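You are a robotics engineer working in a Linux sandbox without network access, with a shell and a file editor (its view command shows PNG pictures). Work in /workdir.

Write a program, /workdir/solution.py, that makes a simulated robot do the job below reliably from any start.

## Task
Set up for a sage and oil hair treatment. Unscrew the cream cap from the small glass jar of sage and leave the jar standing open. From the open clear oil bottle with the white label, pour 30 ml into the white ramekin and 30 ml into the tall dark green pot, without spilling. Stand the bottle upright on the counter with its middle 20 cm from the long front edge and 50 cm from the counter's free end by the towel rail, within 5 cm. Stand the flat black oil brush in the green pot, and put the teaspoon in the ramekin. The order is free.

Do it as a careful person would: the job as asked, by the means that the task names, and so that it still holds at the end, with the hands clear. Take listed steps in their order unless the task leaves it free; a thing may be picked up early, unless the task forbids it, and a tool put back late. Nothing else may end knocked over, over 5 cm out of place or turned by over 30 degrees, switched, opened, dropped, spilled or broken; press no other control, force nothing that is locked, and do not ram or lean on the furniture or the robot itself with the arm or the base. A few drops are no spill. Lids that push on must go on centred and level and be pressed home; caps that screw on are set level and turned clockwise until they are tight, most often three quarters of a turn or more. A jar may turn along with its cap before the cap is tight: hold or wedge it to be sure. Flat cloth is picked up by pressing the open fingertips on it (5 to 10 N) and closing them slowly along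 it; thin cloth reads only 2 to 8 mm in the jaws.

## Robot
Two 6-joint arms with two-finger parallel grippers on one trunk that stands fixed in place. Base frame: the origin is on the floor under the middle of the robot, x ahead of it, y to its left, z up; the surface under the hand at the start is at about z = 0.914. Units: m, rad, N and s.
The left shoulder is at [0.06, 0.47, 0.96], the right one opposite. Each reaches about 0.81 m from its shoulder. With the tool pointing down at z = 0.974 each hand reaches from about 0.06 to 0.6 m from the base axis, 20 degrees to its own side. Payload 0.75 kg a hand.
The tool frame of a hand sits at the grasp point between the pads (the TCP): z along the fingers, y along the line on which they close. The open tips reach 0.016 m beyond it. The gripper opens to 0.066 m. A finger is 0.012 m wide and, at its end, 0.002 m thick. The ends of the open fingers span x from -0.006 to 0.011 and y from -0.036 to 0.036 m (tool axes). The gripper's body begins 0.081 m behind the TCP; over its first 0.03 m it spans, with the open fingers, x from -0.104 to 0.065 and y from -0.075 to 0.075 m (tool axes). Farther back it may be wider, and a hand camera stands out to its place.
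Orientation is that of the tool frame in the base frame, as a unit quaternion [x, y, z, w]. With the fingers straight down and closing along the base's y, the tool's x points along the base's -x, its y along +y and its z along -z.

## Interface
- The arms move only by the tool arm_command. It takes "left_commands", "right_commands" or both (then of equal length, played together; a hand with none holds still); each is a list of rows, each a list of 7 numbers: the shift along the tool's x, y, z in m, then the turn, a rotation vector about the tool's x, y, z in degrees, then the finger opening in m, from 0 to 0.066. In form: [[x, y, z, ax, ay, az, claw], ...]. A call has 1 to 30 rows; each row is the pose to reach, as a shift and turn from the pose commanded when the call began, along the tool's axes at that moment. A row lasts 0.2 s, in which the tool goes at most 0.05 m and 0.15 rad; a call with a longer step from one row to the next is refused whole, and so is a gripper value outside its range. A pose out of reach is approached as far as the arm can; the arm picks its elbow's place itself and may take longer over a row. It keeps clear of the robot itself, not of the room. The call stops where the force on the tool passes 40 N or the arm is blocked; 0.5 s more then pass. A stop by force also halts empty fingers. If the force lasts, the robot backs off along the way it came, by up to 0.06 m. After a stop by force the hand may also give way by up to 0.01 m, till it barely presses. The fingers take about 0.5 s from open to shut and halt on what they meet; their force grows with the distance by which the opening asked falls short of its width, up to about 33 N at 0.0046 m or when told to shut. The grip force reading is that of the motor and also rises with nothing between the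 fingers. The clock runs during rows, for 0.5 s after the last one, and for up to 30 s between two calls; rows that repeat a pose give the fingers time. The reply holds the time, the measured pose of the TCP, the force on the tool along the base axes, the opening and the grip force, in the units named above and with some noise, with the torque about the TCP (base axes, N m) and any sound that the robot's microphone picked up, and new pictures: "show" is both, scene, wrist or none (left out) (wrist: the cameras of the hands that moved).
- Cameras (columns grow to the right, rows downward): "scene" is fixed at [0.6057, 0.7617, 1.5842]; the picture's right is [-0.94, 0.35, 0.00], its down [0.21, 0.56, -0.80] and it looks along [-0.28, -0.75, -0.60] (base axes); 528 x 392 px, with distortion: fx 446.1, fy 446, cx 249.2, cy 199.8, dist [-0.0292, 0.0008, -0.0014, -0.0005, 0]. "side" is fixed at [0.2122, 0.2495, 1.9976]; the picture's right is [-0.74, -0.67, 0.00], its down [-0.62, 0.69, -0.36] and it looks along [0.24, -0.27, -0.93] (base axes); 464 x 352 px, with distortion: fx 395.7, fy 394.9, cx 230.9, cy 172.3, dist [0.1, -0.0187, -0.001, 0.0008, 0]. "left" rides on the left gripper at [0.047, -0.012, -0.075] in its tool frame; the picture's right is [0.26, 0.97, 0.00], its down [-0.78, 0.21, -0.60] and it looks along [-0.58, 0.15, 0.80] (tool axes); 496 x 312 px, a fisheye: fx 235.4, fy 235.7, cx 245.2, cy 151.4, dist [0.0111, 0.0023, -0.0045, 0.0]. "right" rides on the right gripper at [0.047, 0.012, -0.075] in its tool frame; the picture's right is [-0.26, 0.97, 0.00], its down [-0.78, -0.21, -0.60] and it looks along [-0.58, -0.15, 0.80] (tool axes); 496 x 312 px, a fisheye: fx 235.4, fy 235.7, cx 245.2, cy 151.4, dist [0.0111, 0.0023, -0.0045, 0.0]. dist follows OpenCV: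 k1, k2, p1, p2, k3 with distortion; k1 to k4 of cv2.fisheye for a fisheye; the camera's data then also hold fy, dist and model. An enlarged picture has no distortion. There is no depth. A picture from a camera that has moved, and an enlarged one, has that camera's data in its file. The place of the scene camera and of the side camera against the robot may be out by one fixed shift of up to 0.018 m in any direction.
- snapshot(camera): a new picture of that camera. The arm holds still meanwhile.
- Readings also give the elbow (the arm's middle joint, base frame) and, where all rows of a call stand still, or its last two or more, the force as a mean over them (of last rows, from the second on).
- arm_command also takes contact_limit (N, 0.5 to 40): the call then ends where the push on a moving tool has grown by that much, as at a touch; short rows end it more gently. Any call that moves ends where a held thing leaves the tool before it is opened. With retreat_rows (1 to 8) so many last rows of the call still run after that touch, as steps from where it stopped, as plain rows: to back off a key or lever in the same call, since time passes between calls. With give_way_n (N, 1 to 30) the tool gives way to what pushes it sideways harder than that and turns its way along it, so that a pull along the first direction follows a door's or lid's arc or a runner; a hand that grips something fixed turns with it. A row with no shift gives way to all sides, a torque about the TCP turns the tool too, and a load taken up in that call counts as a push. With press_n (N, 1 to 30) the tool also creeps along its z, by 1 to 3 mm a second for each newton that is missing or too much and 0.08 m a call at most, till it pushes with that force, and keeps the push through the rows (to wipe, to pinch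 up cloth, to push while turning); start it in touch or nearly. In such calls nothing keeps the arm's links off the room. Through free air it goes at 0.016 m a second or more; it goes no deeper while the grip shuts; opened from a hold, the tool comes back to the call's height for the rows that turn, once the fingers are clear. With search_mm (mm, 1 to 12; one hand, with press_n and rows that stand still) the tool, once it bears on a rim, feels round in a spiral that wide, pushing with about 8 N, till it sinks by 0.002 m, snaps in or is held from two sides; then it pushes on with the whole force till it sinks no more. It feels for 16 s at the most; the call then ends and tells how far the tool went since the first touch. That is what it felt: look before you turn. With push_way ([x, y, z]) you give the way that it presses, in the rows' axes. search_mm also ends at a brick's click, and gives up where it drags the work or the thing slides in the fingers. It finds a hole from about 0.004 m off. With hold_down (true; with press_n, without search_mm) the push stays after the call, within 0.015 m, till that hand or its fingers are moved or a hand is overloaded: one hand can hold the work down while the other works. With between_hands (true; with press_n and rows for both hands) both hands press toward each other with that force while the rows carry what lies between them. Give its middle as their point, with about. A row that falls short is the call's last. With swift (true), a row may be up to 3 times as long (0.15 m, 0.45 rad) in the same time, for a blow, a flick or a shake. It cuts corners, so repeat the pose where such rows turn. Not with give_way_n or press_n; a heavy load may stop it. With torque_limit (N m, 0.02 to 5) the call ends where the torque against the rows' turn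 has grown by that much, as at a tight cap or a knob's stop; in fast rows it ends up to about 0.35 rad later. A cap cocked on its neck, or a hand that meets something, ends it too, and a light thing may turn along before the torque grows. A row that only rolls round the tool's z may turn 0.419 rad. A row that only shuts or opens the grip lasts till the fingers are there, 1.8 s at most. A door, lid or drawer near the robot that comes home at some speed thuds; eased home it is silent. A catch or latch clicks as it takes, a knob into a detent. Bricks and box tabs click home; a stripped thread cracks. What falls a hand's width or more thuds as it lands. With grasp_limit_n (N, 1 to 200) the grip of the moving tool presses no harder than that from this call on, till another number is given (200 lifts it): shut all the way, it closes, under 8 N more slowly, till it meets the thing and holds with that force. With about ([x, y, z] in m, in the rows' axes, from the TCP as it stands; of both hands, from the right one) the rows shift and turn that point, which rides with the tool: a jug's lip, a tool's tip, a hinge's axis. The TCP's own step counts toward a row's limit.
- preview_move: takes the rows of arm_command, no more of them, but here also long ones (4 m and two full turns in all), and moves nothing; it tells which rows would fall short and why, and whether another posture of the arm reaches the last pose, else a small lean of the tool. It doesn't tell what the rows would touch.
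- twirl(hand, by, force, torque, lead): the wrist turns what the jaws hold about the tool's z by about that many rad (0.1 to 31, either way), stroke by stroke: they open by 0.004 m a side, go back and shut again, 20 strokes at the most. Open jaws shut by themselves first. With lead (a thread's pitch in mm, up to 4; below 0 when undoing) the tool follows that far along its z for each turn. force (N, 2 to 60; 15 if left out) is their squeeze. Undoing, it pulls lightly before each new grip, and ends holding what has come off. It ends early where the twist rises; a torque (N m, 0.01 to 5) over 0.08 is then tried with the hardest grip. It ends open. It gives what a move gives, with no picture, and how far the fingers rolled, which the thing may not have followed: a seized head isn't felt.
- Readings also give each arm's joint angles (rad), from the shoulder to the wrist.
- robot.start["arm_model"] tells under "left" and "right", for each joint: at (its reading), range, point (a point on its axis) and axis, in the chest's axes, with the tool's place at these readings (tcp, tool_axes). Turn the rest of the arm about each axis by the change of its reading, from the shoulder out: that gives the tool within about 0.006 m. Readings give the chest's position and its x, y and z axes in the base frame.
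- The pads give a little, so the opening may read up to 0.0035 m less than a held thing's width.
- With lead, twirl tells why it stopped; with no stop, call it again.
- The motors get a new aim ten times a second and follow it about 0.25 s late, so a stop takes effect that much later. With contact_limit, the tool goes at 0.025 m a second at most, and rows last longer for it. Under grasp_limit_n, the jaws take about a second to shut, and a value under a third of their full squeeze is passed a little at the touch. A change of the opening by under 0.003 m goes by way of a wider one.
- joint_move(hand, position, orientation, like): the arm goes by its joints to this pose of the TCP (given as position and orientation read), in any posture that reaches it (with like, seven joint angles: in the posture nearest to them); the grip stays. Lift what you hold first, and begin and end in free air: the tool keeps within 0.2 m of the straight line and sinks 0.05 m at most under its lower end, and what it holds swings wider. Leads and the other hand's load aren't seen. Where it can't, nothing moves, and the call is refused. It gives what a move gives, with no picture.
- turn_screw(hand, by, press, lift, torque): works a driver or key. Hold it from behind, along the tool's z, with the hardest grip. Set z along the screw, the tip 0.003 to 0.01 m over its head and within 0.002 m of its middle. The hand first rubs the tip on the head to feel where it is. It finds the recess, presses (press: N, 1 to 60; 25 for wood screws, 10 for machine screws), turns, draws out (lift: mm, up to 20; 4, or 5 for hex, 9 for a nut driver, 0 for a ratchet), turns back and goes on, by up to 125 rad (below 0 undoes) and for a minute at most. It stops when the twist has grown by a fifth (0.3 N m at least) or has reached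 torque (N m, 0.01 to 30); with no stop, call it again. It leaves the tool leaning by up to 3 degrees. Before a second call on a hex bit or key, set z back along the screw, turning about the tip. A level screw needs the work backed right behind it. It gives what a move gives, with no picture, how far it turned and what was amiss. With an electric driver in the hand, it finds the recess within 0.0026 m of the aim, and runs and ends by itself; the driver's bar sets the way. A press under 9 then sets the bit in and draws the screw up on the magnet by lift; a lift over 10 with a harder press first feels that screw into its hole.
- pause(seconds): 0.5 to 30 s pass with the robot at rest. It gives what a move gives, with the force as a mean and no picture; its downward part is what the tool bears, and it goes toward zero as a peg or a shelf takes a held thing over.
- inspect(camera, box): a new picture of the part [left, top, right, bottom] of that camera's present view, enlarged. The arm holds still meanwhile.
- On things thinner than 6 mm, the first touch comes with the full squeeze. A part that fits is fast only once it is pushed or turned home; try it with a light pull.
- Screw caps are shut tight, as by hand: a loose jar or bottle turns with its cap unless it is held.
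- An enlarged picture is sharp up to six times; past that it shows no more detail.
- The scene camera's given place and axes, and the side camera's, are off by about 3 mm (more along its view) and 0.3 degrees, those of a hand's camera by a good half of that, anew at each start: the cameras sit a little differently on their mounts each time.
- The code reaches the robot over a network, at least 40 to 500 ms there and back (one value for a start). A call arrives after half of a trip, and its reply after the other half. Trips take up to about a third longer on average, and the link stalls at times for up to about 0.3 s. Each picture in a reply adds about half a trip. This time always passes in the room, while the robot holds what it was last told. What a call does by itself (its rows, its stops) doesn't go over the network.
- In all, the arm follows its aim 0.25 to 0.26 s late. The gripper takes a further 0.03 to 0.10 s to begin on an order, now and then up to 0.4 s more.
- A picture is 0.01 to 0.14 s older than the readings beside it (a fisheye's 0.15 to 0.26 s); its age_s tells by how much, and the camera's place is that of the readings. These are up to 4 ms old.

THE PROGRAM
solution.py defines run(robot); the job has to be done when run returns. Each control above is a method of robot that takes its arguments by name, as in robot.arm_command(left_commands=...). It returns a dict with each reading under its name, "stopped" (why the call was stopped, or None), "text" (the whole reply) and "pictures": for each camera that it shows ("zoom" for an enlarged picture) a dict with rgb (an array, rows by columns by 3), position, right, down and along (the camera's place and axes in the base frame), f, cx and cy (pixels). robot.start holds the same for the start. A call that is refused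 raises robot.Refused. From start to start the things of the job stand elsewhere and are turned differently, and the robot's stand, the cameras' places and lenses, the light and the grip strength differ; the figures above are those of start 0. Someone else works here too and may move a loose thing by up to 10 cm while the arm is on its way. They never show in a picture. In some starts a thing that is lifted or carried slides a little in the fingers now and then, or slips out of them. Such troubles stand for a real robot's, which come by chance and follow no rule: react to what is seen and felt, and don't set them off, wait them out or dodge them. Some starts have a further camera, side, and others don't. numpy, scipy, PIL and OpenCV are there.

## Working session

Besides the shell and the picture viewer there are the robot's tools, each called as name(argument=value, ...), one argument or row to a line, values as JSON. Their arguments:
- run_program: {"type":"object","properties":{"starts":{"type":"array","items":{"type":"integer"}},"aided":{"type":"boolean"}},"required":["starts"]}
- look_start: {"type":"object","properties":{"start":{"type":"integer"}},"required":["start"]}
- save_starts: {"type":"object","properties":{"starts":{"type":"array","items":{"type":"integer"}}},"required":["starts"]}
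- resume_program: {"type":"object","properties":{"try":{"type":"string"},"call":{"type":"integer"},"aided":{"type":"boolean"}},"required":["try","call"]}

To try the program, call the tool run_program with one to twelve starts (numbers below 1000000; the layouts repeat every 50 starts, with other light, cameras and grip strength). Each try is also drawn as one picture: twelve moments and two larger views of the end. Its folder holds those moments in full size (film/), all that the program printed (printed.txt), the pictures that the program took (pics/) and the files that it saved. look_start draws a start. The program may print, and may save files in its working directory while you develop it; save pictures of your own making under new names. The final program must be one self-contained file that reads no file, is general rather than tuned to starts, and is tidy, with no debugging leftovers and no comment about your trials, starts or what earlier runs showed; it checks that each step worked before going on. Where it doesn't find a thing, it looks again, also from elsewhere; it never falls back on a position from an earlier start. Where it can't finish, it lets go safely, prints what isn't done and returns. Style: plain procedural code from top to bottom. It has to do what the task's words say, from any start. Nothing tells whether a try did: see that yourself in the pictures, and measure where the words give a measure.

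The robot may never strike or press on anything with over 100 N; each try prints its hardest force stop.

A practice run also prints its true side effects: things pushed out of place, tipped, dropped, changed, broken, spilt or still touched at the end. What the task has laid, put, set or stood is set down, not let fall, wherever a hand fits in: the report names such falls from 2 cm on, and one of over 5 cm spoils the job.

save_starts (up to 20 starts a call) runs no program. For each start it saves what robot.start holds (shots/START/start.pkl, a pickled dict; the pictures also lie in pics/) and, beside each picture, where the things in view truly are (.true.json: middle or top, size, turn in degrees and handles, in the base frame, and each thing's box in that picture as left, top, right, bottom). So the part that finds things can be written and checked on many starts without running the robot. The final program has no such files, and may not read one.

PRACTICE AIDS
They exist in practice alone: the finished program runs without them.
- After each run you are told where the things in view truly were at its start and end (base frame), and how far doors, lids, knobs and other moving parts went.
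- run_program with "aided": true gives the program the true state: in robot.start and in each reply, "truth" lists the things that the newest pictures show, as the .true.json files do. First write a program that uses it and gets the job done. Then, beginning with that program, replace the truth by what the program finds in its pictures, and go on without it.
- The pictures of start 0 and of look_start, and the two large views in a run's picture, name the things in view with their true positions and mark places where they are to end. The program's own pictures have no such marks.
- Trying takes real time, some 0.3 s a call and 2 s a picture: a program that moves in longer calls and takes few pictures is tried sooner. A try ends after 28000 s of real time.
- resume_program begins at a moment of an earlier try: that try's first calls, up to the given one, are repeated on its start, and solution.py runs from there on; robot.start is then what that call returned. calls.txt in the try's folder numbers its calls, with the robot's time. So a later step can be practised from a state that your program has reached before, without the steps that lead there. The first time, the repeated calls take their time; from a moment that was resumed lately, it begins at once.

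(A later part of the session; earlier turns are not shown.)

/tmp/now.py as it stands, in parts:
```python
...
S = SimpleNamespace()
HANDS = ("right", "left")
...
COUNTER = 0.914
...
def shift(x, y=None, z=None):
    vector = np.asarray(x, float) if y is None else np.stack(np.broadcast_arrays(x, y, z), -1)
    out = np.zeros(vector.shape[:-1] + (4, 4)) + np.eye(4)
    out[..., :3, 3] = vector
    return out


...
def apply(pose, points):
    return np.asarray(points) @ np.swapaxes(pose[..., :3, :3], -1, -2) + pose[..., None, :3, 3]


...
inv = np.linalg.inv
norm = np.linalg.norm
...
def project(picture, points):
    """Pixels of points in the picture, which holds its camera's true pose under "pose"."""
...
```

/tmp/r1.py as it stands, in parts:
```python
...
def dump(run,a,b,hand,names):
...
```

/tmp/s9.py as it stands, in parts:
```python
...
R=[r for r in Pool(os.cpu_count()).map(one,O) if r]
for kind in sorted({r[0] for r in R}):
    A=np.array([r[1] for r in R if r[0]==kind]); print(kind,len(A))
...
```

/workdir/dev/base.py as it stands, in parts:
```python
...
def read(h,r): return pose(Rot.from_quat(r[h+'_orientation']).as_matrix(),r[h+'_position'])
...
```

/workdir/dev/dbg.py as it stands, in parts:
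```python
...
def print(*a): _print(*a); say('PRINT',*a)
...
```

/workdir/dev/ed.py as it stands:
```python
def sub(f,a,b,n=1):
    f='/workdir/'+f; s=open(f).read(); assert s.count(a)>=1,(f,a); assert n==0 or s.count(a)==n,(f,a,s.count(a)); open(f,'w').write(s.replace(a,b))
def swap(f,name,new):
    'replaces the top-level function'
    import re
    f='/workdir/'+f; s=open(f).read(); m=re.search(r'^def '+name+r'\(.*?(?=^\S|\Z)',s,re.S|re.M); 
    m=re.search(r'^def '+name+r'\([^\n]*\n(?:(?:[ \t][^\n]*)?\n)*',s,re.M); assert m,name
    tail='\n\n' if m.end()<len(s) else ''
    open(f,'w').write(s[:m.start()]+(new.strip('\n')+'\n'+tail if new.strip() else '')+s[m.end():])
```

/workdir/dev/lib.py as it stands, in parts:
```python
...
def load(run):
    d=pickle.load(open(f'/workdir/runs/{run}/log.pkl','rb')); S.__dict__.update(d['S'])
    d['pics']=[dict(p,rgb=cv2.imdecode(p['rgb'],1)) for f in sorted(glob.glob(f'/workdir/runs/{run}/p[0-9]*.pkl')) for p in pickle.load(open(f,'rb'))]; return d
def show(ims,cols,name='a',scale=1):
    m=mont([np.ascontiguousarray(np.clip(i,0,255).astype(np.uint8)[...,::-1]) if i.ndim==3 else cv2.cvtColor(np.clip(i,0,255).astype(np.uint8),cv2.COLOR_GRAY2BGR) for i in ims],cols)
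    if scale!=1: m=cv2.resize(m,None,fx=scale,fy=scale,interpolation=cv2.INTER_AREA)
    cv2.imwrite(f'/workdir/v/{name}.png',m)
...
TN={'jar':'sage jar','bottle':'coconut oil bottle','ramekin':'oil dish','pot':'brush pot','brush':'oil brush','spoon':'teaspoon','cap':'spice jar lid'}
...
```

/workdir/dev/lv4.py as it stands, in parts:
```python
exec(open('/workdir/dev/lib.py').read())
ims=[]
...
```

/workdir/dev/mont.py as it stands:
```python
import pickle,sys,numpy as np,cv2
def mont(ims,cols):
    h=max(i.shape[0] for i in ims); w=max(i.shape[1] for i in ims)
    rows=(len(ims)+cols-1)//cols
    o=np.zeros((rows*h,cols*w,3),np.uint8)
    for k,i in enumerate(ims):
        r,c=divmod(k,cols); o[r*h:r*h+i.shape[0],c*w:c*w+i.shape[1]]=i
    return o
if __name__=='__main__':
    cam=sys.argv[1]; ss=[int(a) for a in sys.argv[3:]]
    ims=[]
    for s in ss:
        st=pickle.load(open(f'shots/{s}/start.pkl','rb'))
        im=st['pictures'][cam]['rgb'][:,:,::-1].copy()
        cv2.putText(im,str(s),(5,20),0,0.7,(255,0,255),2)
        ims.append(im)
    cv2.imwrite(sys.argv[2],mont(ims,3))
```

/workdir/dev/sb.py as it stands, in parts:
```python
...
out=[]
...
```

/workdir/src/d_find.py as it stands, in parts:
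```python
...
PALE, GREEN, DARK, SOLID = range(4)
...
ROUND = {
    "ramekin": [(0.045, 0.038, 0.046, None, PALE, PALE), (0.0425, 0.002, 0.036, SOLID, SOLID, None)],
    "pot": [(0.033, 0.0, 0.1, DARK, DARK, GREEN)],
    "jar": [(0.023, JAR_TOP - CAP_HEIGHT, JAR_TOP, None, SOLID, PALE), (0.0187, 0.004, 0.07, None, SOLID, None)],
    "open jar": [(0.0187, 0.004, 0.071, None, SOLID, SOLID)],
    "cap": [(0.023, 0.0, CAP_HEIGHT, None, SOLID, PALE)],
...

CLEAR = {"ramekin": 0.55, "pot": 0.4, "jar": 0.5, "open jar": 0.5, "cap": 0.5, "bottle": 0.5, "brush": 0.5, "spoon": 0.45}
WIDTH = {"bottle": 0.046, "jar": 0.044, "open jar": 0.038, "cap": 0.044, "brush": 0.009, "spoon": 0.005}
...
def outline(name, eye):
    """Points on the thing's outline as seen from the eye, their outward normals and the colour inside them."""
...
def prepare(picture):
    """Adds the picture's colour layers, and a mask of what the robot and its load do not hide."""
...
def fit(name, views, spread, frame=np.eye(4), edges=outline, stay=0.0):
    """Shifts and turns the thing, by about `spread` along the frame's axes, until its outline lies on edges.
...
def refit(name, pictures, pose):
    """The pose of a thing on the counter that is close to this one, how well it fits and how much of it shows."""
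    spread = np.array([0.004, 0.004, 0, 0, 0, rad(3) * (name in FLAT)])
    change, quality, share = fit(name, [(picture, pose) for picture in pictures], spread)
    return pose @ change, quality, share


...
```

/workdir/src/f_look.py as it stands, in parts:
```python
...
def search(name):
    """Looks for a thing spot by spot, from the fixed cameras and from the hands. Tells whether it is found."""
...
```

```bash
cd /workdir && python3 - <<'E'
s=open('/tmp/s9.py').read()
a=s.index("V={"); b=s.index("def one")
s=s[:a]+"V={f'{r} {f} {t}':[(r,f,t,SOLID,SOLID,SOLID)] for r in (.0198,.0203,.0208) for f in (0.0,.002) for t in (.069,.071,.073)}\n"+s[b:].replace('%-8s','%-20s')
s=s.replace("for kind in sorted({r[0] for r in R}):","R=[('hand' if 'ha' in r[0] else r[0],r[1]) for r in R]\nfor kind in sorted({r[0] for r in R}):")
open('/tmp/s9b.py','w').write(s)
E
OMP_NUM_THREADS=1 python3 /tmp/s9b.py
```

```text
hand 54
   0.0198 0.0 0.069     q min 0.52 p10 0.56 med 0.62 | err med 3.9 p90 8.1 max 11.0 [-0.5 -1. ]
   0.0198 0.0 0.071     q min 0.56 p10 0.62 med 0.65 | err med 4.1 p90 8.0 max 11.1 [-0.5 -1. ]
   0.0198 0.0 0.073     q min 0.58 p10 0.61 med 0.66 | err med 4.1 p90 8.2 max 11.3 [-0.7 -1. ]
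   0.0198 0.002 0.069   q min 0.52 p10 0.57 med 0.62 | err med 3.9 p90 8.0 max 11.7 [-0.5 -1. ]
   0.0198 0.002 0.071   q min 0.57 p10 0.62 med 0.65 | err med 4.1 p90 8.0 max 11.1 [-0.5 -0.9]
   0.0198 0.002 0.073   q min 0.57 p10 0.62 med 0.65 | err med 4.3 p90 8.1 max 11.3 [-0.6 -1.1]
   0.0203 0.0 0.069     q min 0.52 p10 0.55 med 0.63 | err med 4.0 p90 8.2 max 11.2 [-0.8 -0.9]
   0.0203 0.0 0.071     q min 0.52 p10 0.60 med 0.65 | err med 4.0 p90 8.2 max 11.0 [-0.8 -0.9]
   0.0203 0.0 0.073     q min 0.53 p10 0.58 med 0.64 | err med 4.1 p90 8.5 max 11.3 [-1. -1.]
   0.0203 0.002 0.069   q min 0.51 p10 0.58 med 0.63 | err med 3.9 p90 8.1 max 11.8 [-0.7 -0.8]
   0.0203 0.002 0.071   q min 0.56 p10 0.62 med 0.66 | err med 3.8 p90 8.0 max 11.6 [-0.8 -0.9]
   0.0203 0.002 0.073   q min 0.56 p10 0.60 med 0.65 | err med 4.0 p90 8.3 max 11.4 [-0.9 -1. ]
   0.0208 0.0 0.069     q min 0.44 p10 0.48 med 0.58 | err med 4.2 p90 8.0 max 11.6 [-0.8 -0.8]
   0.0208 0.0 0.071     q min 0.46 p10 0.51 med 0.59 | err med 4.1 p90 8.0 max 11.6 [-0.9 -0.8]
   0.0208 0.0 0.073     q min 0.43 p10 0.49 med 0.56 | err med 4.3 p90 8.4 max 11.6 [-1.  -0.9]
   0.0208 0.002 0.069   q min 0.45 p10 0.52 med 0.59 | err med 4.0 p90 8.3 max 11.8 [-0.8 -0.7]
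   0.0208 0.002 0.071   q min 0.48 p10 0.55 med 0.61 | err med 4.1 p90 8.1 max 11.8 [-0.9 -0.8]
   0.0208 0.002 0.073   q min 0.47 p10 0.52 med 0.59 | err med 4.3 p90 8.2 max 11.7 [-1.  -0.9]
sc 41
   0.0198 0.0 0.069     q min 0.56 p10 0.57 med 0.60 | err med 6.6 p90 12.3 max 16.5 [ 0.1 -6.1]
   0.0198 0.0 0.071     q min 0.56 p10 0.58 med 0.60 | err med 5.6 p90 9.2 max 13.7 [ 0.2 -4.2]
   0.0198 0.0 0.073     q min 0.52 p10 0.55 med 0.59 | err med 5.3 p90 9.0 max 13.0 [ 0.2 -2.8]
   0.0198 0.002 0.069   q min 0.54 p10 0.56 med 0.59 | err med 6.5 p90 12.2 max 15.6 [ 0.  -5.5]
   0.0198 0.002 0.071   q min 0.57 p10 0.57 med 0.60 | err med 5.1 p90 9.2 max 15.1 [ 0.3 -4. ]
   0.0198 0.002 0.073   q min 0.56 p10 0.58 med 0.60 | err med 4.7 p90 8.1 max 11.8 [ 0.3 -2.1]
   0.0203 0.0 0.069     q min 0.55 p10 0.56 med 0.62 | err med 6.2 p90 11.3 max 17.3 [-0.1 -5.8]
   0.0203 0.0 0.071     q min 0.55 p10 0.55 med 0.61 | err med 5.9 p90 9.4 max 14.1 [-0.1 -4. ]
   0.0203 0.0 0.073     q min 0.48 p10 0.49 med 0.60 | err med 5.6 p90 9.2 max 12.8 [-0.1 -2.7]
   0.0203 0.002 0.069   q min 0.53 p10 0.54 med 0.61 | err med 6.0 p90 11.3 max 16.1 [-0.1 -5.3]
   0.0203 0.002 0.071   q min 0.55 p10 0.56 med 0.62 | err med 5.2 p90 8.5 max 15.0 [ 0.1 -3.6]
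   0.0203 0.002 0.073   q min 0.54 p10 0.54 med 0.61 | err med 5.0 p90 8.4 max 12.3 [ 0.  -1.9]
   0.0208 0.0 0.069     q min 0.47 p10 0.48 med 0.58 | err med 6.6 p90 10.6 max 15.1 [-0.2 -5.7]
   0.0208 0.0 0.071     q min 0.40 p10 0.44 med 0.55 | err med 5.3 p90 9.7 max 14.1 [-0.2 -4. ]
   0.0208 0.0 0.073     q min 0.36 p10 0.37 med 0.51 | err med 5.7 p90 9.7 max 13.3 [-0.2 -3.2]
   0.0208 0.002 0.069   q min 0.48 p10 0.50 med 0.58 | err med 6.1 p90 10.6 max 16.0 [-0.2 -5.2]
   0.0208 0.002 0.071   q min 0.45 p10 0.47 med 0.57 | err med 5.4 p90 9.3 max 13.5 [-0.1 -3.6]
   0.0208 0.002 0.073   q min 0.38 p10 0.43 med 0.55 | err med 5.2 p90 8.6 max 12.2 [-0.  -1.9]
sc+si 60
   0.0198 0.0 0.069     q min 0.61 p10 0.65 med 0.68 | err med 4.1 p90 8.1 max 11.1 [-0.8 -1.6]
   0.0198 0.0 0.071     q min 0.62 p10 0.65 med 0.69 | err med 4.0 p90 7.6 max 11.2 [-0.8 -1.2]
   0.0198 0.0 0.073     q min 0.58 p10 0.61 med 0.67 | err med 4.4 p90 7.9 max 11.2 [-0.9 -0.9]
   0.0198 0.002 0.069   q min 0.62 p10 0.64 med 0.68 | err med 4.2 p90 8.4 max 11.7 [-0.8 -1.4]
   0.0198 0.002 0.071   q min 0.62 p10 0.65 med 0.70 | err med 4.0 p90 7.6 max 11.2 [-0.8 -0.9]
   0.0198 0.002 0.073   q min 0.59 p10 0.62 med 0.68 | err med 4.1 p90 7.9 max 11.4 [-0.9 -0.7]
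   0.0203 0.0 0.069     q min 0.59 p10 0.62 med 0.68 | err med 4.1 p90 8.3 max 11.3 [-0.9 -1.6]
   0.0203 0.0 0.071     q min 0.56 p10 0.61 med 0.67 | err med 4.1 p90 8.2 max 10.9 [-1.  -1.3]
   0.0203 0.0 0.073     q min 0.47 p10 0.58 med 0.64 | err med 4.2 p90 8.1 max 11.1 [-1.  -1.3]
   0.0203 0.002 0.069   q min 0.60 p10 0.64 med 0.69 | err med 4.1 p90 8.4 max 11.5 [-1.  -1.4]
   0.0203 0.002 0.071   q min 0.57 p10 0.63 med 0.68 | err med 4.0 p90 8.2 max 11.0 [-1.  -1.2]
   0.0203 0.002 0.073   q min 0.51 p10 0.59 med 0.65 | err med 4.2 p90 8.0 max 11.2 [-1.  -1.1]
   0.0208 0.0 0.069     q min 0.49 p10 0.55 med 0.62 | err med 4.2 p90 8.8 max 11.1 [-1.  -1.8]
   0.0208 0.0 0.071     q min 0.45 p10 0.51 med 0.60 | err med 4.1 p90 9.3 max 10.6 [-1.  -1.6]
   0.0208 0.0 0.073     q min 0.39 p10 0.47 med 0.57 | err med 4.3 p90 8.9 max 10.7 [-1.  -1.7]
   0.0208 0.002 0.069   q min 0.51 p10 0.56 med 0.63 | err med 4.1 p90 8.0 max 11.2 [-1.  -1.5]
   0.0208 0.002 0.071   q min 0.48 p10 0.53 med 0.61 | err med 4.2 p90 8.5 max 10.3 [-1.  -1.4]
   0.0208 0.002 0.073   q min 0.45 p10 0.49 med 0.58 | err med 3.9 p90 8.3 max 10.3 [-1.  -1.4]
```

```bash
cd /workdir && python3 - <<'E'
exec(open('/workdir/dev/ed.py').read())
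sub('src/d_find.py','"open jar": [(0.0187, 0.004, 0.071, None, SOLID, SOLID)],','"open jar": [(0.0199, 0.002, 0.072, SOLID, SOLID, SOLID)],')
E
cat > dev/margins.py <<'E'
# margins.py glob : quality of the fits that precede check_place / look_at, against the thresholds
import re,glob,sys,numpy as np,collections
Q=collections.defaultdict(list)
for run in sorted(glob.glob(f'/workdir/runs/{sys.argv[1]}*')):
    fits=[]; side="'side'" in open(run+'/trace.txt').read()
    for l in open(run+'/trace.txt'):
        m=re.search(r'  fit ([a-z ]+) \[([\d, ]*)\] (\S+) (\S+)',l)
        if m: fits.append((m.group(1),float(m.group(3)),float(m.group(4)))); continue
        m=re.search(r'(check_place|look_at) (open jar|\w+) .*true\[(.*?)\]',l)
        if m:
            f=[x for x in fits if x[0]==m.group(2)]
            if f: b=max(f,key=lambda x:x[1]); Q[m.group(2),m.group(1),side].append((b[1],b[2],np.hypot(*eval(m.group(3))[:2]),int(run[-3:])))
        fits=[]
for k in sorted(Q):
    A=np.array(Q[k]); o=A[:,0].argsort()[:4]
    print(k,len(A),'q p10 %.2f med %.2f'%tuple(np.percentile(A[:,0],[10,50])),'err max %.0f'%A[:,2].max(),'low:',[(round(a[0],2),round(a[1],1),int(a[3])) for a in A[o].tolist()])
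E
python3 dev/margins.py '02[1-4]'
```

```text
('bottle', 'check_place', False) 19 q p10 0.57 med 0.72 err max 12 low: [(0.56, 1.0, 372), (0.56, 1.0, 372), (0.57, 1.0, 354), (0.57, 1.0, 354)]
('bottle', 'check_place', True) 42 q p10 0.61 med 0.67 err max 10 low: [(0.55, 1.0, 369), (0.55, 1.0, 369), (0.57, 1.0, 370), (0.58, 1.0, 370)]
('bottle', 'look_at', False) 42 q p10 0.89 med 0.93 err max 11 low: [(0.86, 1.0, 366), (0.87, 1.0, 354), (0.87, 1.0, 366), (0.88, 1.0, 378)]
('bottle', 'look_at', True) 86 q p10 0.90 med 0.94 err max 18 low: [(0.84, 1.0, 359), (0.87, 1.0, 294), (0.88, 1.0, 367), (0.89, 1.0, 371)]
('brush', 'check_place', True) 1 q p10 0.67 med 0.67 err max 13 low: [(0.67, 0.8, 376)]
('cap', 'check_place', False) 16 q p10 0.81 med 0.96 err max 9 low: [(0.71, 0.9, 355), (0.74, 1.0, 355), (0.89, 1.0, 372), (0.91, 1.0, 354)]
('cap', 'check_place', True) 42 q p10 0.78 med 0.90 err max 10 low: [(0.67, 1.0, 299), (0.67, 1.0, 299), (0.74, 1.0, 377), (0.77, 1.0, 377)]
('jar', 'check_place', False) 4 q p10 0.54 med 0.62 err max 9 low: [(0.51, 1.0, 355), (0.62, 0.8, 378), (0.63, 0.8, 378), (0.64, 0.8, 366)]
('jar', 'check_place', True) 4 q p10 0.56 med 0.62 err max 5 low: [(0.55, 0.7, 375), (0.58, 1.0, 369), (0.67, 1.0, 371), (0.7, 0.8, 294)]
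('jar', 'look_at', False) 1 q p10 0.52 med 0.52 err max 6 low: [(0.52, 1.0, 355)]
('open jar', 'check_place', False) 40 q p10 0.52 med 0.57 err max 17 low: [(0.46, 1.0, 355), (0.46, 1.0, 378), (0.5, 1.0, 355), (0.52, 1.0, 354)]
('open jar', 'check_place', True) 107 q p10 0.53 med 0.63 err max 22 low: [(0.47, 1.0, 398), (0.48, 1.0, 398), (0.48, 1.0, 398), (0.48, 1.0, 398)]
('pot', 'check_place', False) 54 q p10 0.37 med 0.42 err max 10 low: [(0.31, 1.0, 372), (0.35, 0.8, 378), (0.36, 1.0, 355), (0.36, 1.0, 383)]
('pot', 'check_place', True) 113 q p10 0.38 med 0.45 err max 12 low: [(0.32, 0.8, 373), (0.33, 0.8, 299), (0.34, 0.9, 359), (0.36, 0.9, 367)]
('ramekin', 'check_place', False) 40 q p10 0.68 med 0.83 err max 11 low: [(0.46, 0.1, 357), (0.6, 0.9, 355), (0.66, 0.6, 378), (0.66, 0.9, 366)]
('ramekin', 'check_place', True) 115 q p10 0.71 med 0.82 err max 11 low: [(0.64, 0.9, 299), (0.66, 0.9, 359), (0.68, 0.8, 375), (0.68, 0.7, 375)]
('spoon', 'check_place', True) 2 q p10 0.69 med 0.76 err max 6 low: [(0.68, 0.4, 295), (0.84, 0.7, 398)]
```

```bash
cd /workdir && cat > dev/groups.py <<'E'
# groups.py name : collects the logged picture groups of fits of this thing -> /tmp/g_NAME.pkl
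exec(open('/workdir/dev/lib.py').read())
import re
names=sys.argv[1:]; out={n:[] for n in names}; TN['open jar']=TN['jar']
for run in sorted(glob.glob('/workdir/runs/02[1-4]*')):
    d=load(os.path.basename(run))
    for name in names:
        groups={}
        for l in open(run+'/trace.txt'):
            m=re.search(r'  fit '+name+r' \[([\d, ]+)\]',l)
            if m: groups[tuple(map(int,m.group(1).split(',')))]=1
        for g in groups:
            P=[d['pics'][i] for i in g]; t=P[-1]['truth'][TN[name]]
            if name in P[-1]['S']['place']: out[name].append((os.path.basename(run),[{k:v for k,v in p.items() if k not in('truth',)} for p in P],t))
for n in names: pickle.dump(out[n],open(f'/tmp/g_{n}.pkl','wb')); print(n,len(out[n]))
E
python3 dev/groups.py pot jar bottle
cat > dev/crops.py <<'E'
# crops.py name step
exec(open('/workdir/dev/lib.py').read())
name=sys.argv[1]; O=pickle.load(open(f'/tmp/g_{name}.pkl','rb')); ims=[]
for run,P,t in O[::int(sys.argv[2])]:
    Q=[]
    for p in P: S.__dict__.update(p['S']); Q.append(prepare(dict(p)))
    pose,q,sh=refit(name,Q,S.place[name])
    for p in Q:
        c=project(p,apply(pose,[(0,0,.05)]))[0]
        s=p['f']*.08/norm(p['pose'][:3,3]-pose[:3,3]); k=150/s
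        M=np.array([[k,0,150-k*c[0]],[0,k,150-k*c[1]]]); im=cv2.warpAffine(p['rgb'],M,(300,300),flags=cv2.INTER_CUBIC)
        eye=apply(inv(pose),[p['pose'][:3,3]])[0]
        for u in project(p,apply(pose,outline(name,eye)[0])): cv2.circle(im,tuple(int(v) for v in (M@np.r_[u,1]).round()),1,(255,0,255),-1)
        cv2.putText(im,run[-3:]+p['camera']+' %.2f'%fit(name,[(p,pose)],np.zeros(6))[1],(3,14),0,.5,(255,255,255)); ims.append(im)
    if len(ims)>=20: break
show(ims[:20],5)
E
python3 dev/crops.py pot 21
```

```text
pot 271
jar 15
bottle 216
```

View /workdir/v/a.png

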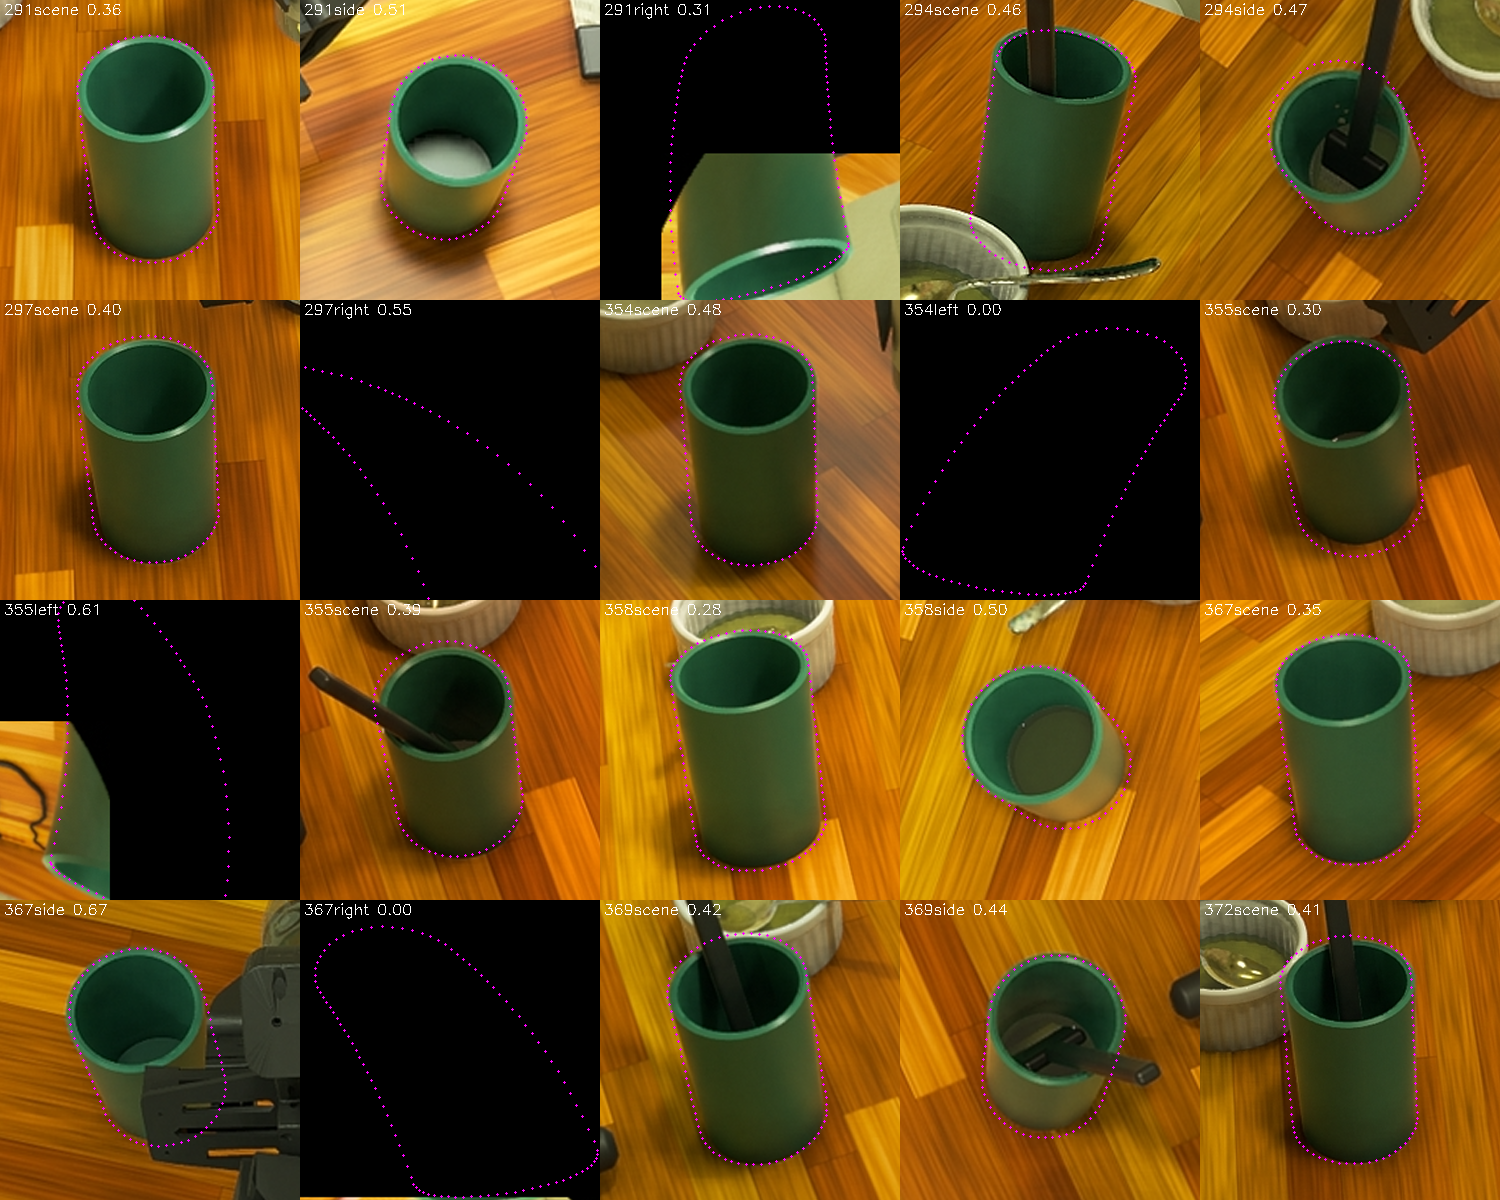

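```bash
cd /workdir && cat > dev/variants.py <<'E'
# variants.py name step 'dict expression' : quality and error of outline variants on the logged groups
exec(open('/workdir/dev/lib.py').read())
from multiprocessing import Pool
name=sys.argv[1]; O=pickle.load(open(f'/tmp/g_{name}.pkl','rb'))[::int(sys.argv[2])]; V={'now':ROUND[name],**eval(sys.argv[3])}
def one(o):
    run,P,t=o; Q=[]
    for p in P: S.__dict__.update(p['S']); Q.append(prepare(dict(p)))
    out=[]
    for v in V.values():
        ROUND[name]=v
        pose,q,sh=refit(name,Q,shift(*t['centre'][:2],COUNTER)@shift(.002,-.002,0))
        out.append((q,*(pose[:2,3]-t['centre'][:2])*1e3))
    return ('hand' if P[-1]['camera'] in HANDS else 'fixed')+str(1+any(p['camera']=='side' for p in P)),out
cv2.setNumThreads(1)
R=[r for r in Pool(os.cpu_count()).map(one,O) if r]
kinds=sorted({r[0] for r in R}); print([(k,sum(r[0]==k for r in R)) for k in kinds],'(q min, med; err med, max)')
for k,n in enumerate(V):
    line='%-26s'%n
    for kind in kinds:
        A=np.array([r[1][k] for r in R if r[0]==kind]); e=norm(A[:,1:],axis=1); line+=' | %.2f %.2f %.1f %4.1f'%(A[:,0].min(),np.median(A[:,0]),np.median(e),e.max())
    print(line)
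E
time OMP_NUM_THREADS=1 python3 dev/variants.py pot 3 "{f'{rt} {rb} {zf} {zt}':[(rt,.07,zt,None,DARK,GREEN),((rt+rb)/2,.036,.066,None,DARK,None),(rb,zf,.032,DARK,DARK,None)] for rt in (.032,.0326) for rb in (.0305,.0313,.032) for zf in (0.0,.002) for zt in (.098,.0995)}"
```

```text
[('fixed1', 17), ('fixed2', 18), ('hand1', 15), ('hand2', 41)] (q min, med; err med, max)
now                        | 0.35 0.38 6.6  9.9 | 0.34 0.40 3.4 11.6 | 0.37 0.41 3.7  9.5 | 0.32 0.45 4.5 11.4
0.032 0.0305 0.0 0.098     | 0.61 0.66 5.4 11.9 | 0.61 0.73 2.9 10.8 | 0.48 0.67 3.5 11.3 | 0.58 0.71 4.5 10.9
0.032 0.0305 0.0 0.0995    | 0.60 0.65 5.0 11.3 | 0.64 0.74 2.9 11.2 | 0.56 0.70 3.2 10.8 | 0.57 0.71 4.4 11.1
0.032 0.0305 0.002 0.098   | 0.61 0.64 4.7 11.3 | 0.60 0.73 3.9 10.7 | 0.50 0.64 4.1 11.3 | 0.55 0.70 4.4 10.5
0.032 0.0305 0.002 0.0995  | 0.62 0.67 4.9 11.0 | 0.61 0.75 3.7 11.0 | 0.52 0.67 3.7 10.4 | 0.58 0.70 4.3 10.6
0.032 0.0313 0.0 0.098     | 0.57 0.62 5.6 12.2 | 0.56 0.66 3.1 11.0 | 0.51 0.64 4.2 11.6 | 0.52 0.66 4.6 12.9
0.032 0.0313 0.0 0.0995    | 0.53 0.58 5.1 11.6 | 0.58 0.66 2.8 11.2 | 0.50 0.67 3.6 11.1 | 0.53 0.65 4.8 11.7
0.032 0.0313 0.002 0.098   | 0.59 0.65 5.1 12.0 | 0.57 0.70 3.4 11.0 | 0.46 0.62 3.4 11.3 | 0.55 0.68 4.3 10.7
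0.032 0.0313 0.002 0.0995  | 0.58 0.64 4.9 11.3 | 0.60 0.70 3.3 11.1 | 0.54 0.66 3.4 10.9 | 0.51 0.68 4.5 11.4
0.032 0.032 0.0 0.098      | 0.51 0.56 5.8 12.5 | 0.46 0.59 3.1 10.2 | 0.46 0.60 4.3 11.8 | 0.44 0.58 4.6 13.2
0.032 0.032 0.0 0.0995     | 0.47 0.49 5.5 12.0 | 0.50 0.58 2.9 11.1 | 0.44 0.60 3.5 11.3 | 0.40 0.57 4.6 12.6
0.032 0.032 0.002 0.098    | 0.55 0.60 5.5 12.2 | 0.54 0.63 3.6 10.3 | 0.50 0.58 3.9 11.6 | 0.50 0.62 4.5 10.3
0.032 0.032 0.002 0.0995   | 0.53 0.57 5.1 11.7 | 0.52 0.62 3.4 11.0 | 0.50 0.61 3.3 11.1 | 0.45 0.61 4.7 10.4
0.0326 0.0305 0.0 0.098    | 0.61 0.65 5.2 11.4 | 0.65 0.75 2.8 11.2 | 0.53 0.68 3.4 11.1 | 0.61 0.72 4.4 11.1
0.0326 0.0305 0.0 0.0995   | 0.58 0.61 4.7 10.9 | 0.65 0.76 3.1 11.2 | 0.53 0.70 3.0 10.3 | 0.58 0.71 4.3 11.5
0.0326 0.0305 0.002 0.098  | 0.62 0.67 4.8 11.1 | 0.63 0.75 3.7 11.1 | 0.48 0.64 3.7 10.8 | 0.60 0.70 4.4 10.9
0.0326 0.0305 0.002 0.0995 | 0.61 0.66 4.5 10.6 | 0.61 0.75 3.7 11.1 | 0.56 0.70 3.6 10.0 | 0.54 0.70 4.3 11.2
0.0326 0.0313 0.0 0.098    | 0.55 0.58 5.3 11.8 | 0.59 0.66 3.1 11.2 | 0.48 0.65 4.0 11.5 | 0.51 0.65 4.6 11.7
0.0326 0.0313 0.0 0.0995   | 0.50 0.51 4.8 11.4 | 0.56 0.65 3.0 11.3 | 0.45 0.64 3.3 10.5 | 0.49 0.64 4.7 11.8
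0.0326 0.0313 0.002 0.098  | 0.59 0.64 5.1 11.5 | 0.61 0.71 3.4 11.1 | 0.49 0.64 3.2 11.1 | 0.54 0.66 4.6 11.2
0.0326 0.0313 0.002 0.0995 | 0.56 0.59 4.6 10.8 | 0.53 0.71 3.4 11.2 | 0.52 0.67 3.2 10.2 | 0.47 0.66 4.4 11.6
0.0326 0.032 0.0 0.098     | 0.48 0.50 5.5 12.1 | 0.50 0.57 3.2 11.1 | 0.41 0.60 3.6 11.6 | 0.41 0.56 4.4 13.2
0.0326 0.032 0.0 0.0995    | 0.42 0.44 5.4 12.4 | 0.49 0.54 2.9 11.5 | 0.40 0.58 3.6 10.4 | 0.38 0.56 4.6 11.9
0.0326 0.032 0.002 0.098   | 0.54 0.58 5.2 11.8 | 0.54 0.62 3.5 10.8 | 0.48 0.61 3.9 11.4 | 0.47 0.61 4.8 10.5
0.0326 0.032 0.002 0.0995  | 0.49 0.51 4.7 11.2 | 0.47 0.60 3.5 11.1 | 0.46 0.60 3.3 10.4 | 0.42 0.61 4.8 11.5
real	0m50.152s
user	1m33.212s
sys	0m0.418s
```

```bash
cd /workdir && OMP_NUM_THREADS=1 python3 dev/variants.py pot 3 "{f'{rt} {rm} {rb} {c}':[(rt,.072,.099,None,c,GREEN),(rm,.036,.068,None,c,None),(rb,.001,.032,c,c,None)] for rt in (.0321,.0325) for rm in (.031,.0314) for rb in (.0297,.0301,.0305) for c in (DARK,SOLID)}"; python3 dev/crops.py jar 1
```

```text
[('fixed1', 17), ('fixed2', 18), ('hand1', 15), ('hand2', 41)] (q min, med; err med, max)
now                        | 0.35 0.38 6.6  9.9 | 0.34 0.40 3.4 11.6 | 0.37 0.41 3.7  9.5 | 0.32 0.45 4.5 11.4
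0.0321 0.031 0.0297 2      | 0.63 0.67 4.9 10.9 | 0.65 0.75 3.7 11.3 | 0.56 0.68 4.1 10.5 | 0.59 0.69 4.4 10.8
0.0321 0.031 0.0297 3      | 0.63 0.67 5.0 10.9 | 0.67 0.76 3.6 11.2 | 0.56 0.68 4.1 10.5 | 0.60 0.71 4.4 10.8
0.0321 0.031 0.0301 2      | 0.62 0.67 5.0 11.0 | 0.66 0.76 3.4 11.2 | 0.52 0.68 3.8 10.7 | 0.60 0.71 4.3 10.6
0.0321 0.031 0.0301 3      | 0.62 0.67 5.0 11.0 | 0.67 0.77 3.3 11.2 | 0.53 0.68 3.0 10.6 | 0.62 0.73 4.3 10.7
0.0321 0.031 0.0305 2      | 0.61 0.66 5.0 11.2 | 0.64 0.75 3.1 11.1 | 0.53 0.69 2.9 10.8 | 0.59 0.71 4.3 10.7
0.0321 0.031 0.0305 3      | 0.62 0.67 5.1 11.3 | 0.66 0.76 3.1 11.1 | 0.54 0.69 2.9 10.8 | 0.61 0.73 4.3 10.7
0.0321 0.0314 0.0297 2     | 0.62 0.67 4.9 10.8 | 0.65 0.74 3.7 11.1 | 0.55 0.66 4.0 10.5 | 0.59 0.69 4.3 10.6
0.0321 0.0314 0.0297 3     | 0.62 0.67 4.9 10.8 | 0.66 0.76 3.6 11.0 | 0.55 0.67 4.3 10.5 | 0.60 0.71 4.3 10.8
0.0321 0.0314 0.0301 2     | 0.62 0.67 4.9 11.0 | 0.65 0.76 3.4 11.2 | 0.53 0.67 3.8 10.7 | 0.60 0.71 4.3 10.7
0.0321 0.0314 0.0301 3     | 0.62 0.67 5.0 11.0 | 0.67 0.77 3.3 11.0 | 0.52 0.68 3.1 10.6 | 0.62 0.73 4.4 10.7
0.0321 0.0314 0.0305 2     | 0.61 0.67 5.0 11.3 | 0.64 0.75 3.1 11.1 | 0.55 0.68 3.1 10.8 | 0.59 0.71 4.3 10.8
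0.0321 0.0314 0.0305 3     | 0.61 0.67 5.0 11.2 | 0.66 0.76 3.1 10.9 | 0.57 0.68 2.9 10.8 | 0.61 0.72 4.3 10.7
0.0325 0.031 0.0297 2      | 0.63 0.68 4.8 10.7 | 0.68 0.77 3.6 11.3 | 0.54 0.68 3.9 10.0 | 0.61 0.71 4.4 11.1
0.0325 0.031 0.0297 3      | 0.64 0.68 4.8 10.7 | 0.69 0.78 3.5 11.3 | 0.55 0.69 3.9 10.0 | 0.62 0.72 4.4 11.0
0.0325 0.031 0.0301 2      | 0.62 0.67 4.8 10.9 | 0.68 0.78 3.4 11.3 | 0.50 0.69 3.5 10.1 | 0.61 0.72 4.4 11.1
0.0325 0.031 0.0301 3      | 0.63 0.67 4.8 10.9 | 0.68 0.79 3.3 11.3 | 0.55 0.69 3.4 10.1 | 0.63 0.74 4.4 11.0
0.0325 0.031 0.0305 2      | 0.61 0.66 4.9 10.9 | 0.65 0.77 3.1 11.3 | 0.52 0.70 3.4 10.6 | 0.61 0.71 4.4 11.1
0.0325 0.031 0.0305 3      | 0.61 0.66 4.9 10.9 | 0.66 0.78 3.1 11.2 | 0.53 0.70 3.3 10.5 | 0.62 0.73 4.4 11.1
0.0325 0.0314 0.0297 2     | 0.63 0.67 4.8 10.7 | 0.67 0.76 3.7 11.2 | 0.53 0.68 3.9 10.0 | 0.61 0.70 4.4 11.0
0.0325 0.0314 0.0297 3     | 0.63 0.68 4.8 10.7 | 0.68 0.78 3.4 11.1 | 0.56 0.68 3.9 10.0 | 0.62 0.73 4.4 10.9
0.0325 0.0314 0.0301 2     | 0.62 0.67 4.7 10.8 | 0.67 0.78 3.4 11.2 | 0.54 0.69 3.4 10.1 | 0.61 0.72 4.3 11.1
0.0325 0.0314 0.0301 3     | 0.63 0.67 4.8 10.8 | 0.67 0.79 3.3 11.1 | 0.54 0.69 3.4 10.1 | 0.62 0.74 4.3 10.9
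0.0325 0.0314 0.0305 2     | 0.61 0.65 4.9 10.9 | 0.65 0.77 3.1 11.1 | 0.55 0.70 3.4 10.6 | 0.60 0.71 4.4 11.1
0.0325 0.0314 0.0305 3     | 0.61 0.66 4.9 10.9 | 0.66 0.79 3.1 11.1 | 0.56 0.70 3.2 10.5 | 0.61 0.73 4.4 11.0
```

View /workdir/v/a.png

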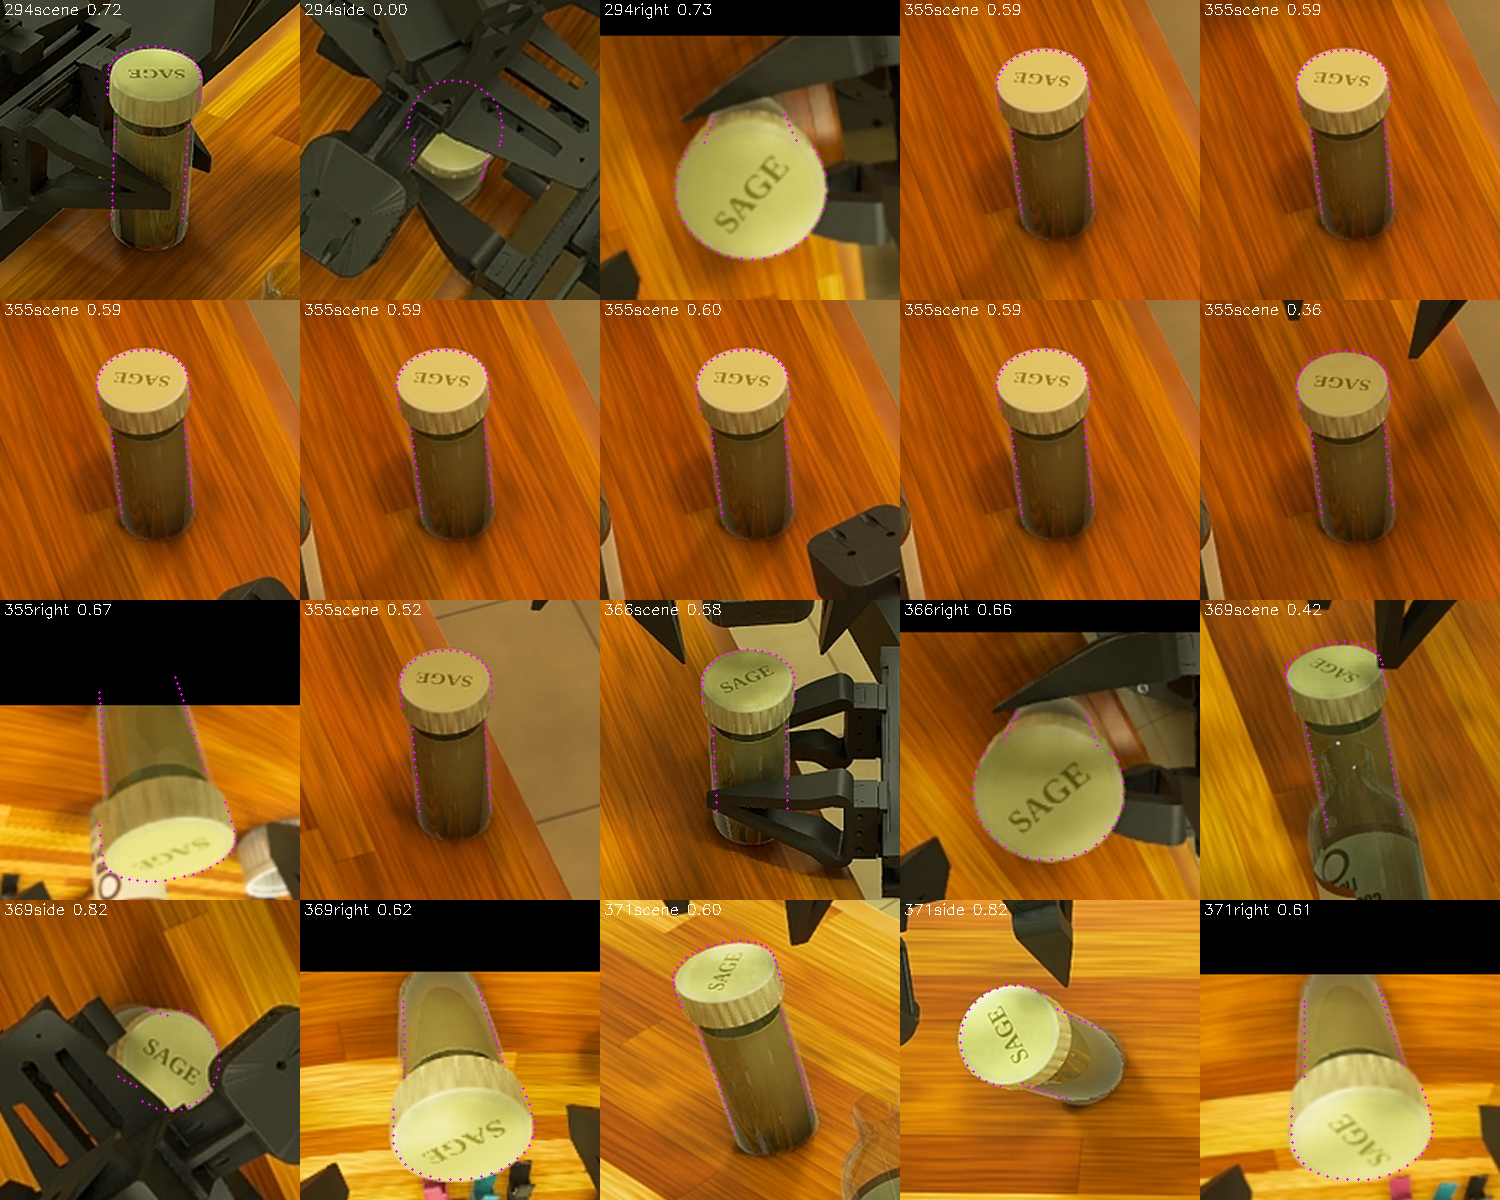

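```bash
cd /workdir && python3 - <<'E'
exec(open('/workdir/dev/ed.py').read())
sub('src/d_find.py','''"pot": [(0.033, 0.0, 0.1, DARK, DARK, GREEN)],''','''"pot": [(0.0325, 0.072, 0.099, None, DARK, GREEN), (0.0312, 0.036, 0.068, None, DARK, None),
            (0.0301, 0.001, 0.032, DARK, DARK, None)],''')
sub('src/d_find.py','"pot": 0.4, "jar"','"pot": 0.45, "jar"')
E
cat >> dev/groups.py <<'E'
E
python3 - <<'E'
exec(open('/workdir/dev/lib.py').read())
out=[]
for run in sorted(glob.glob('/workdir/runs/02[1-4]*')):
    d=load(os.path.basename(run))
    for p in d['pics']:
        if 'jar' in p['S']['place'] and 'take_cap_off' in p['why'] and 'jar' not in [h[0] for h in p['S']['held'].values()] and ('look_at' in p['why'] or 'look_over' in p['why']):
            t=p['truth']['sage jar']
            if norm(p['S']['place']['jar'][:2,3]-t['centre'][:2])<.012:
                S.__dict__.update(p['S']); q=prepare(dict(p))
                if fit('jar',[(q,S.place['jar'])],np.zeros(6))[2]>.5: out.append((os.path.basename(run),[{k:v for k,v in p.items() if k!='truth'}],t))
pickle.dump(out,open('/tmp/g_jar.pkl','wb')); print(len(out))
E
OMP_NUM_THREADS=1 python3 dev/variants.py jar 2 "{f'{rc} {r} {f} {t}':[(rc,.083,.099,None,SOLID,PALE),(r,.002,t,f,SOLID,None)] for rc in (.0225,.023) for r in (.0193,.0199) for f in (None,SOLID) for t in (.055,.07)}"
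OMP_NUM_THREADS=1 python3 dev/variants.py bottle 3 "{f'{r} {f} {t} {c}':[(r,f,t,c,SOLID,SOLID)] for r in (.0235,.024,.0244) for f,c in ((LABEL_FOOT,None),(.002,SOLID),(LABEL_FOOT,SOLID)) for t in (.082,.0847)}"
```

```text
283
[('fixed1', 42), ('fixed2', 14), ('hand1', 86)] (q min, med; err med, max)
now                        | 0.47 0.78 4.5  8.0 | 0.89 0.96 3.7 11.4 | 0.58 0.76 4.8 12.4
0.0225 0.0193 None 0.055   | 0.51 0.82 4.3  8.9 | 0.89 0.96 3.8  9.7 | 0.57 0.79 4.8 12.5
0.0225 0.0193 None 0.07    | 0.48 0.79 4.5  9.1 | 0.89 0.96 3.5 10.2 | 0.57 0.76 4.8 12.5
0.0225 0.0193 3 0.055      | 0.41 0.73 4.4 10.2 | 0.88 0.91 3.9  9.6 | 0.51 0.74 4.6 12.5
0.0225 0.0193 3 0.07       | 0.40 0.72 4.2 10.3 | 0.88 0.92 3.7 10.0 | 0.53 0.72 4.7 12.4
0.0225 0.0199 None 0.055   | 0.51 0.83 4.3  9.0 | 0.88 0.96 3.7  9.4 | 0.65 0.81 4.6 12.5
0.0225 0.0199 None 0.07    | 0.49 0.79 4.5  8.5 | 0.88 0.96 3.4  9.5 | 0.64 0.77 4.7 12.4
0.0225 0.0199 3 0.055      | 0.42 0.74 4.2 10.5 | 0.87 0.91 3.6  9.3 | 0.47 0.77 4.6 12.4
0.0225 0.0199 3 0.07       | 0.41 0.73 4.2 10.5 | 0.87 0.91 3.5  9.3 | 0.48 0.74 4.5 12.4
0.023 0.0193 None 0.055    | 0.50 0.82 4.3  8.6 | 0.89 0.95 3.6 10.0 | 0.66 0.82 4.7 12.3
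0.023 0.0193 None 0.07     | 0.47 0.79 4.4  8.2 | 0.89 0.96 3.5 10.3 | 0.65 0.79 4.7 12.4
0.023 0.0193 3 0.055       | 0.41 0.73 4.2 10.0 | 0.88 0.91 3.7  9.9 | 0.51 0.77 4.8 12.4
0.023 0.0193 3 0.07        | 0.40 0.72 4.2  9.9 | 0.88 0.91 3.6  9.9 | 0.55 0.75 4.8 12.4
0.023 0.0199 None 0.055    | 0.50 0.83 4.2  8.7 | 0.88 0.95 3.2  9.4 | 0.65 0.84 4.8 12.3
0.023 0.0199 None 0.07     | 0.48 0.79 4.2  8.2 | 0.88 0.96 3.3  9.5 | 0.66 0.82 4.8 12.4
0.023 0.0199 3 0.055       | 0.41 0.75 3.9 10.0 | 0.87 0.91 3.6  9.4 | 0.47 0.80 4.7 12.4
0.023 0.0199 3 0.07        | 0.40 0.73 4.0  9.7 | 0.87 0.91 3.4  9.4 | 0.49 0.78 4.7 12.4
[('fixed1', 15), ('fixed2', 11), ('hand1', 46)] (q min, med; err med, max)
now                        | 0.55 0.58 3.5  7.2 | 0.58 0.68 3.7  6.3 | 0.33 0.63 5.1 19.4
0.0235 0.019 0.082 None    | 0.55 0.58 3.5  7.2 | 0.58 0.68 3.7  6.3 | 0.33 0.63 5.1 19.4
0.0235 0.019 0.0847 None   | 0.53 0.60 3.7  8.3 | 0.58 0.67 4.4  8.8 | 0.32 0.55 5.3 16.7
0.0235 0.002 0.082 3       | 0.60 0.64 3.9 10.6 | 0.60 0.69 3.3  6.4 | 0.40 0.59 4.4 17.6
0.0235 0.002 0.0847 3      | 0.58 0.62 4.2 10.6 | 0.63 0.69 3.6  7.0 | 0.37 0.57 5.2 15.7
0.0235 0.019 0.082 3       | 0.56 0.61 3.6  5.7 | 0.52 0.62 3.9  7.9 | 0.40 0.54 5.1 13.6
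0.0235 0.019 0.0847 3      | 0.54 0.61 3.7  9.0 | 0.57 0.61 3.9  6.7 | 0.31 0.51 6.3 14.1
0.024 0.019 0.082 None     | 0.58 0.62 3.3  7.3 | 0.61 0.70 4.0  6.0 | 0.33 0.62 5.1 15.6
0.024 0.019 0.0847 None    | 0.56 0.61 3.7  8.7 | 0.61 0.68 4.2  8.7 | 0.31 0.57 5.5 18.5
0.024 0.002 0.082 3        | 0.61 0.64 4.9 11.2 | 0.65 0.69 3.2  6.1 | 0.38 0.60 4.4 20.2
0.024 0.002 0.0847 3       | 0.59 0.65 4.6 11.2 | 0.65 0.69 3.2  6.1 | 0.40 0.57 6.2 15.6
0.024 0.019 0.082 3        | 0.61 0.62 3.5  9.0 | 0.60 0.64 3.3  7.4 | 0.38 0.55 5.2 13.1
0.024 0.019 0.0847 3       | 0.61 0.62 4.1  9.5 | 0.58 0.66 3.4  8.4 | 0.32 0.53 5.6 14.7
0.0244 0.019 0.082 None    | 0.47 0.61 3.2  7.7 | 0.61 0.71 3.6  6.0 | 0.33 0.63 5.2 14.0
0.0244 0.019 0.0847 None   | 0.44 0.59 3.5  9.3 | 0.62 0.69 4.0  8.9 | 0.31 0.58 6.5 18.6
0.0244 0.002 0.082 3       | 0.57 0.63 5.1 12.3 | 0.60 0.69 3.3  6.2 | 0.35 0.60 5.2 15.5
0.0244 0.002 0.0847 3      | 0.52 0.62 5.0 11.4 | 0.59 0.67 3.3  6.0 | 0.35 0.58 6.2 15.0
0.0244 0.019 0.082 3       | 0.61 0.62 4.5  9.9 | 0.59 0.67 3.4  6.9 | 0.35 0.56 4.9 12.8
0.0244 0.019 0.0847 3      | 0.57 0.62 4.0  9.6 | 0.60 0.67 3.4  8.9 | 0.29 0.53 6.4 16.0
```

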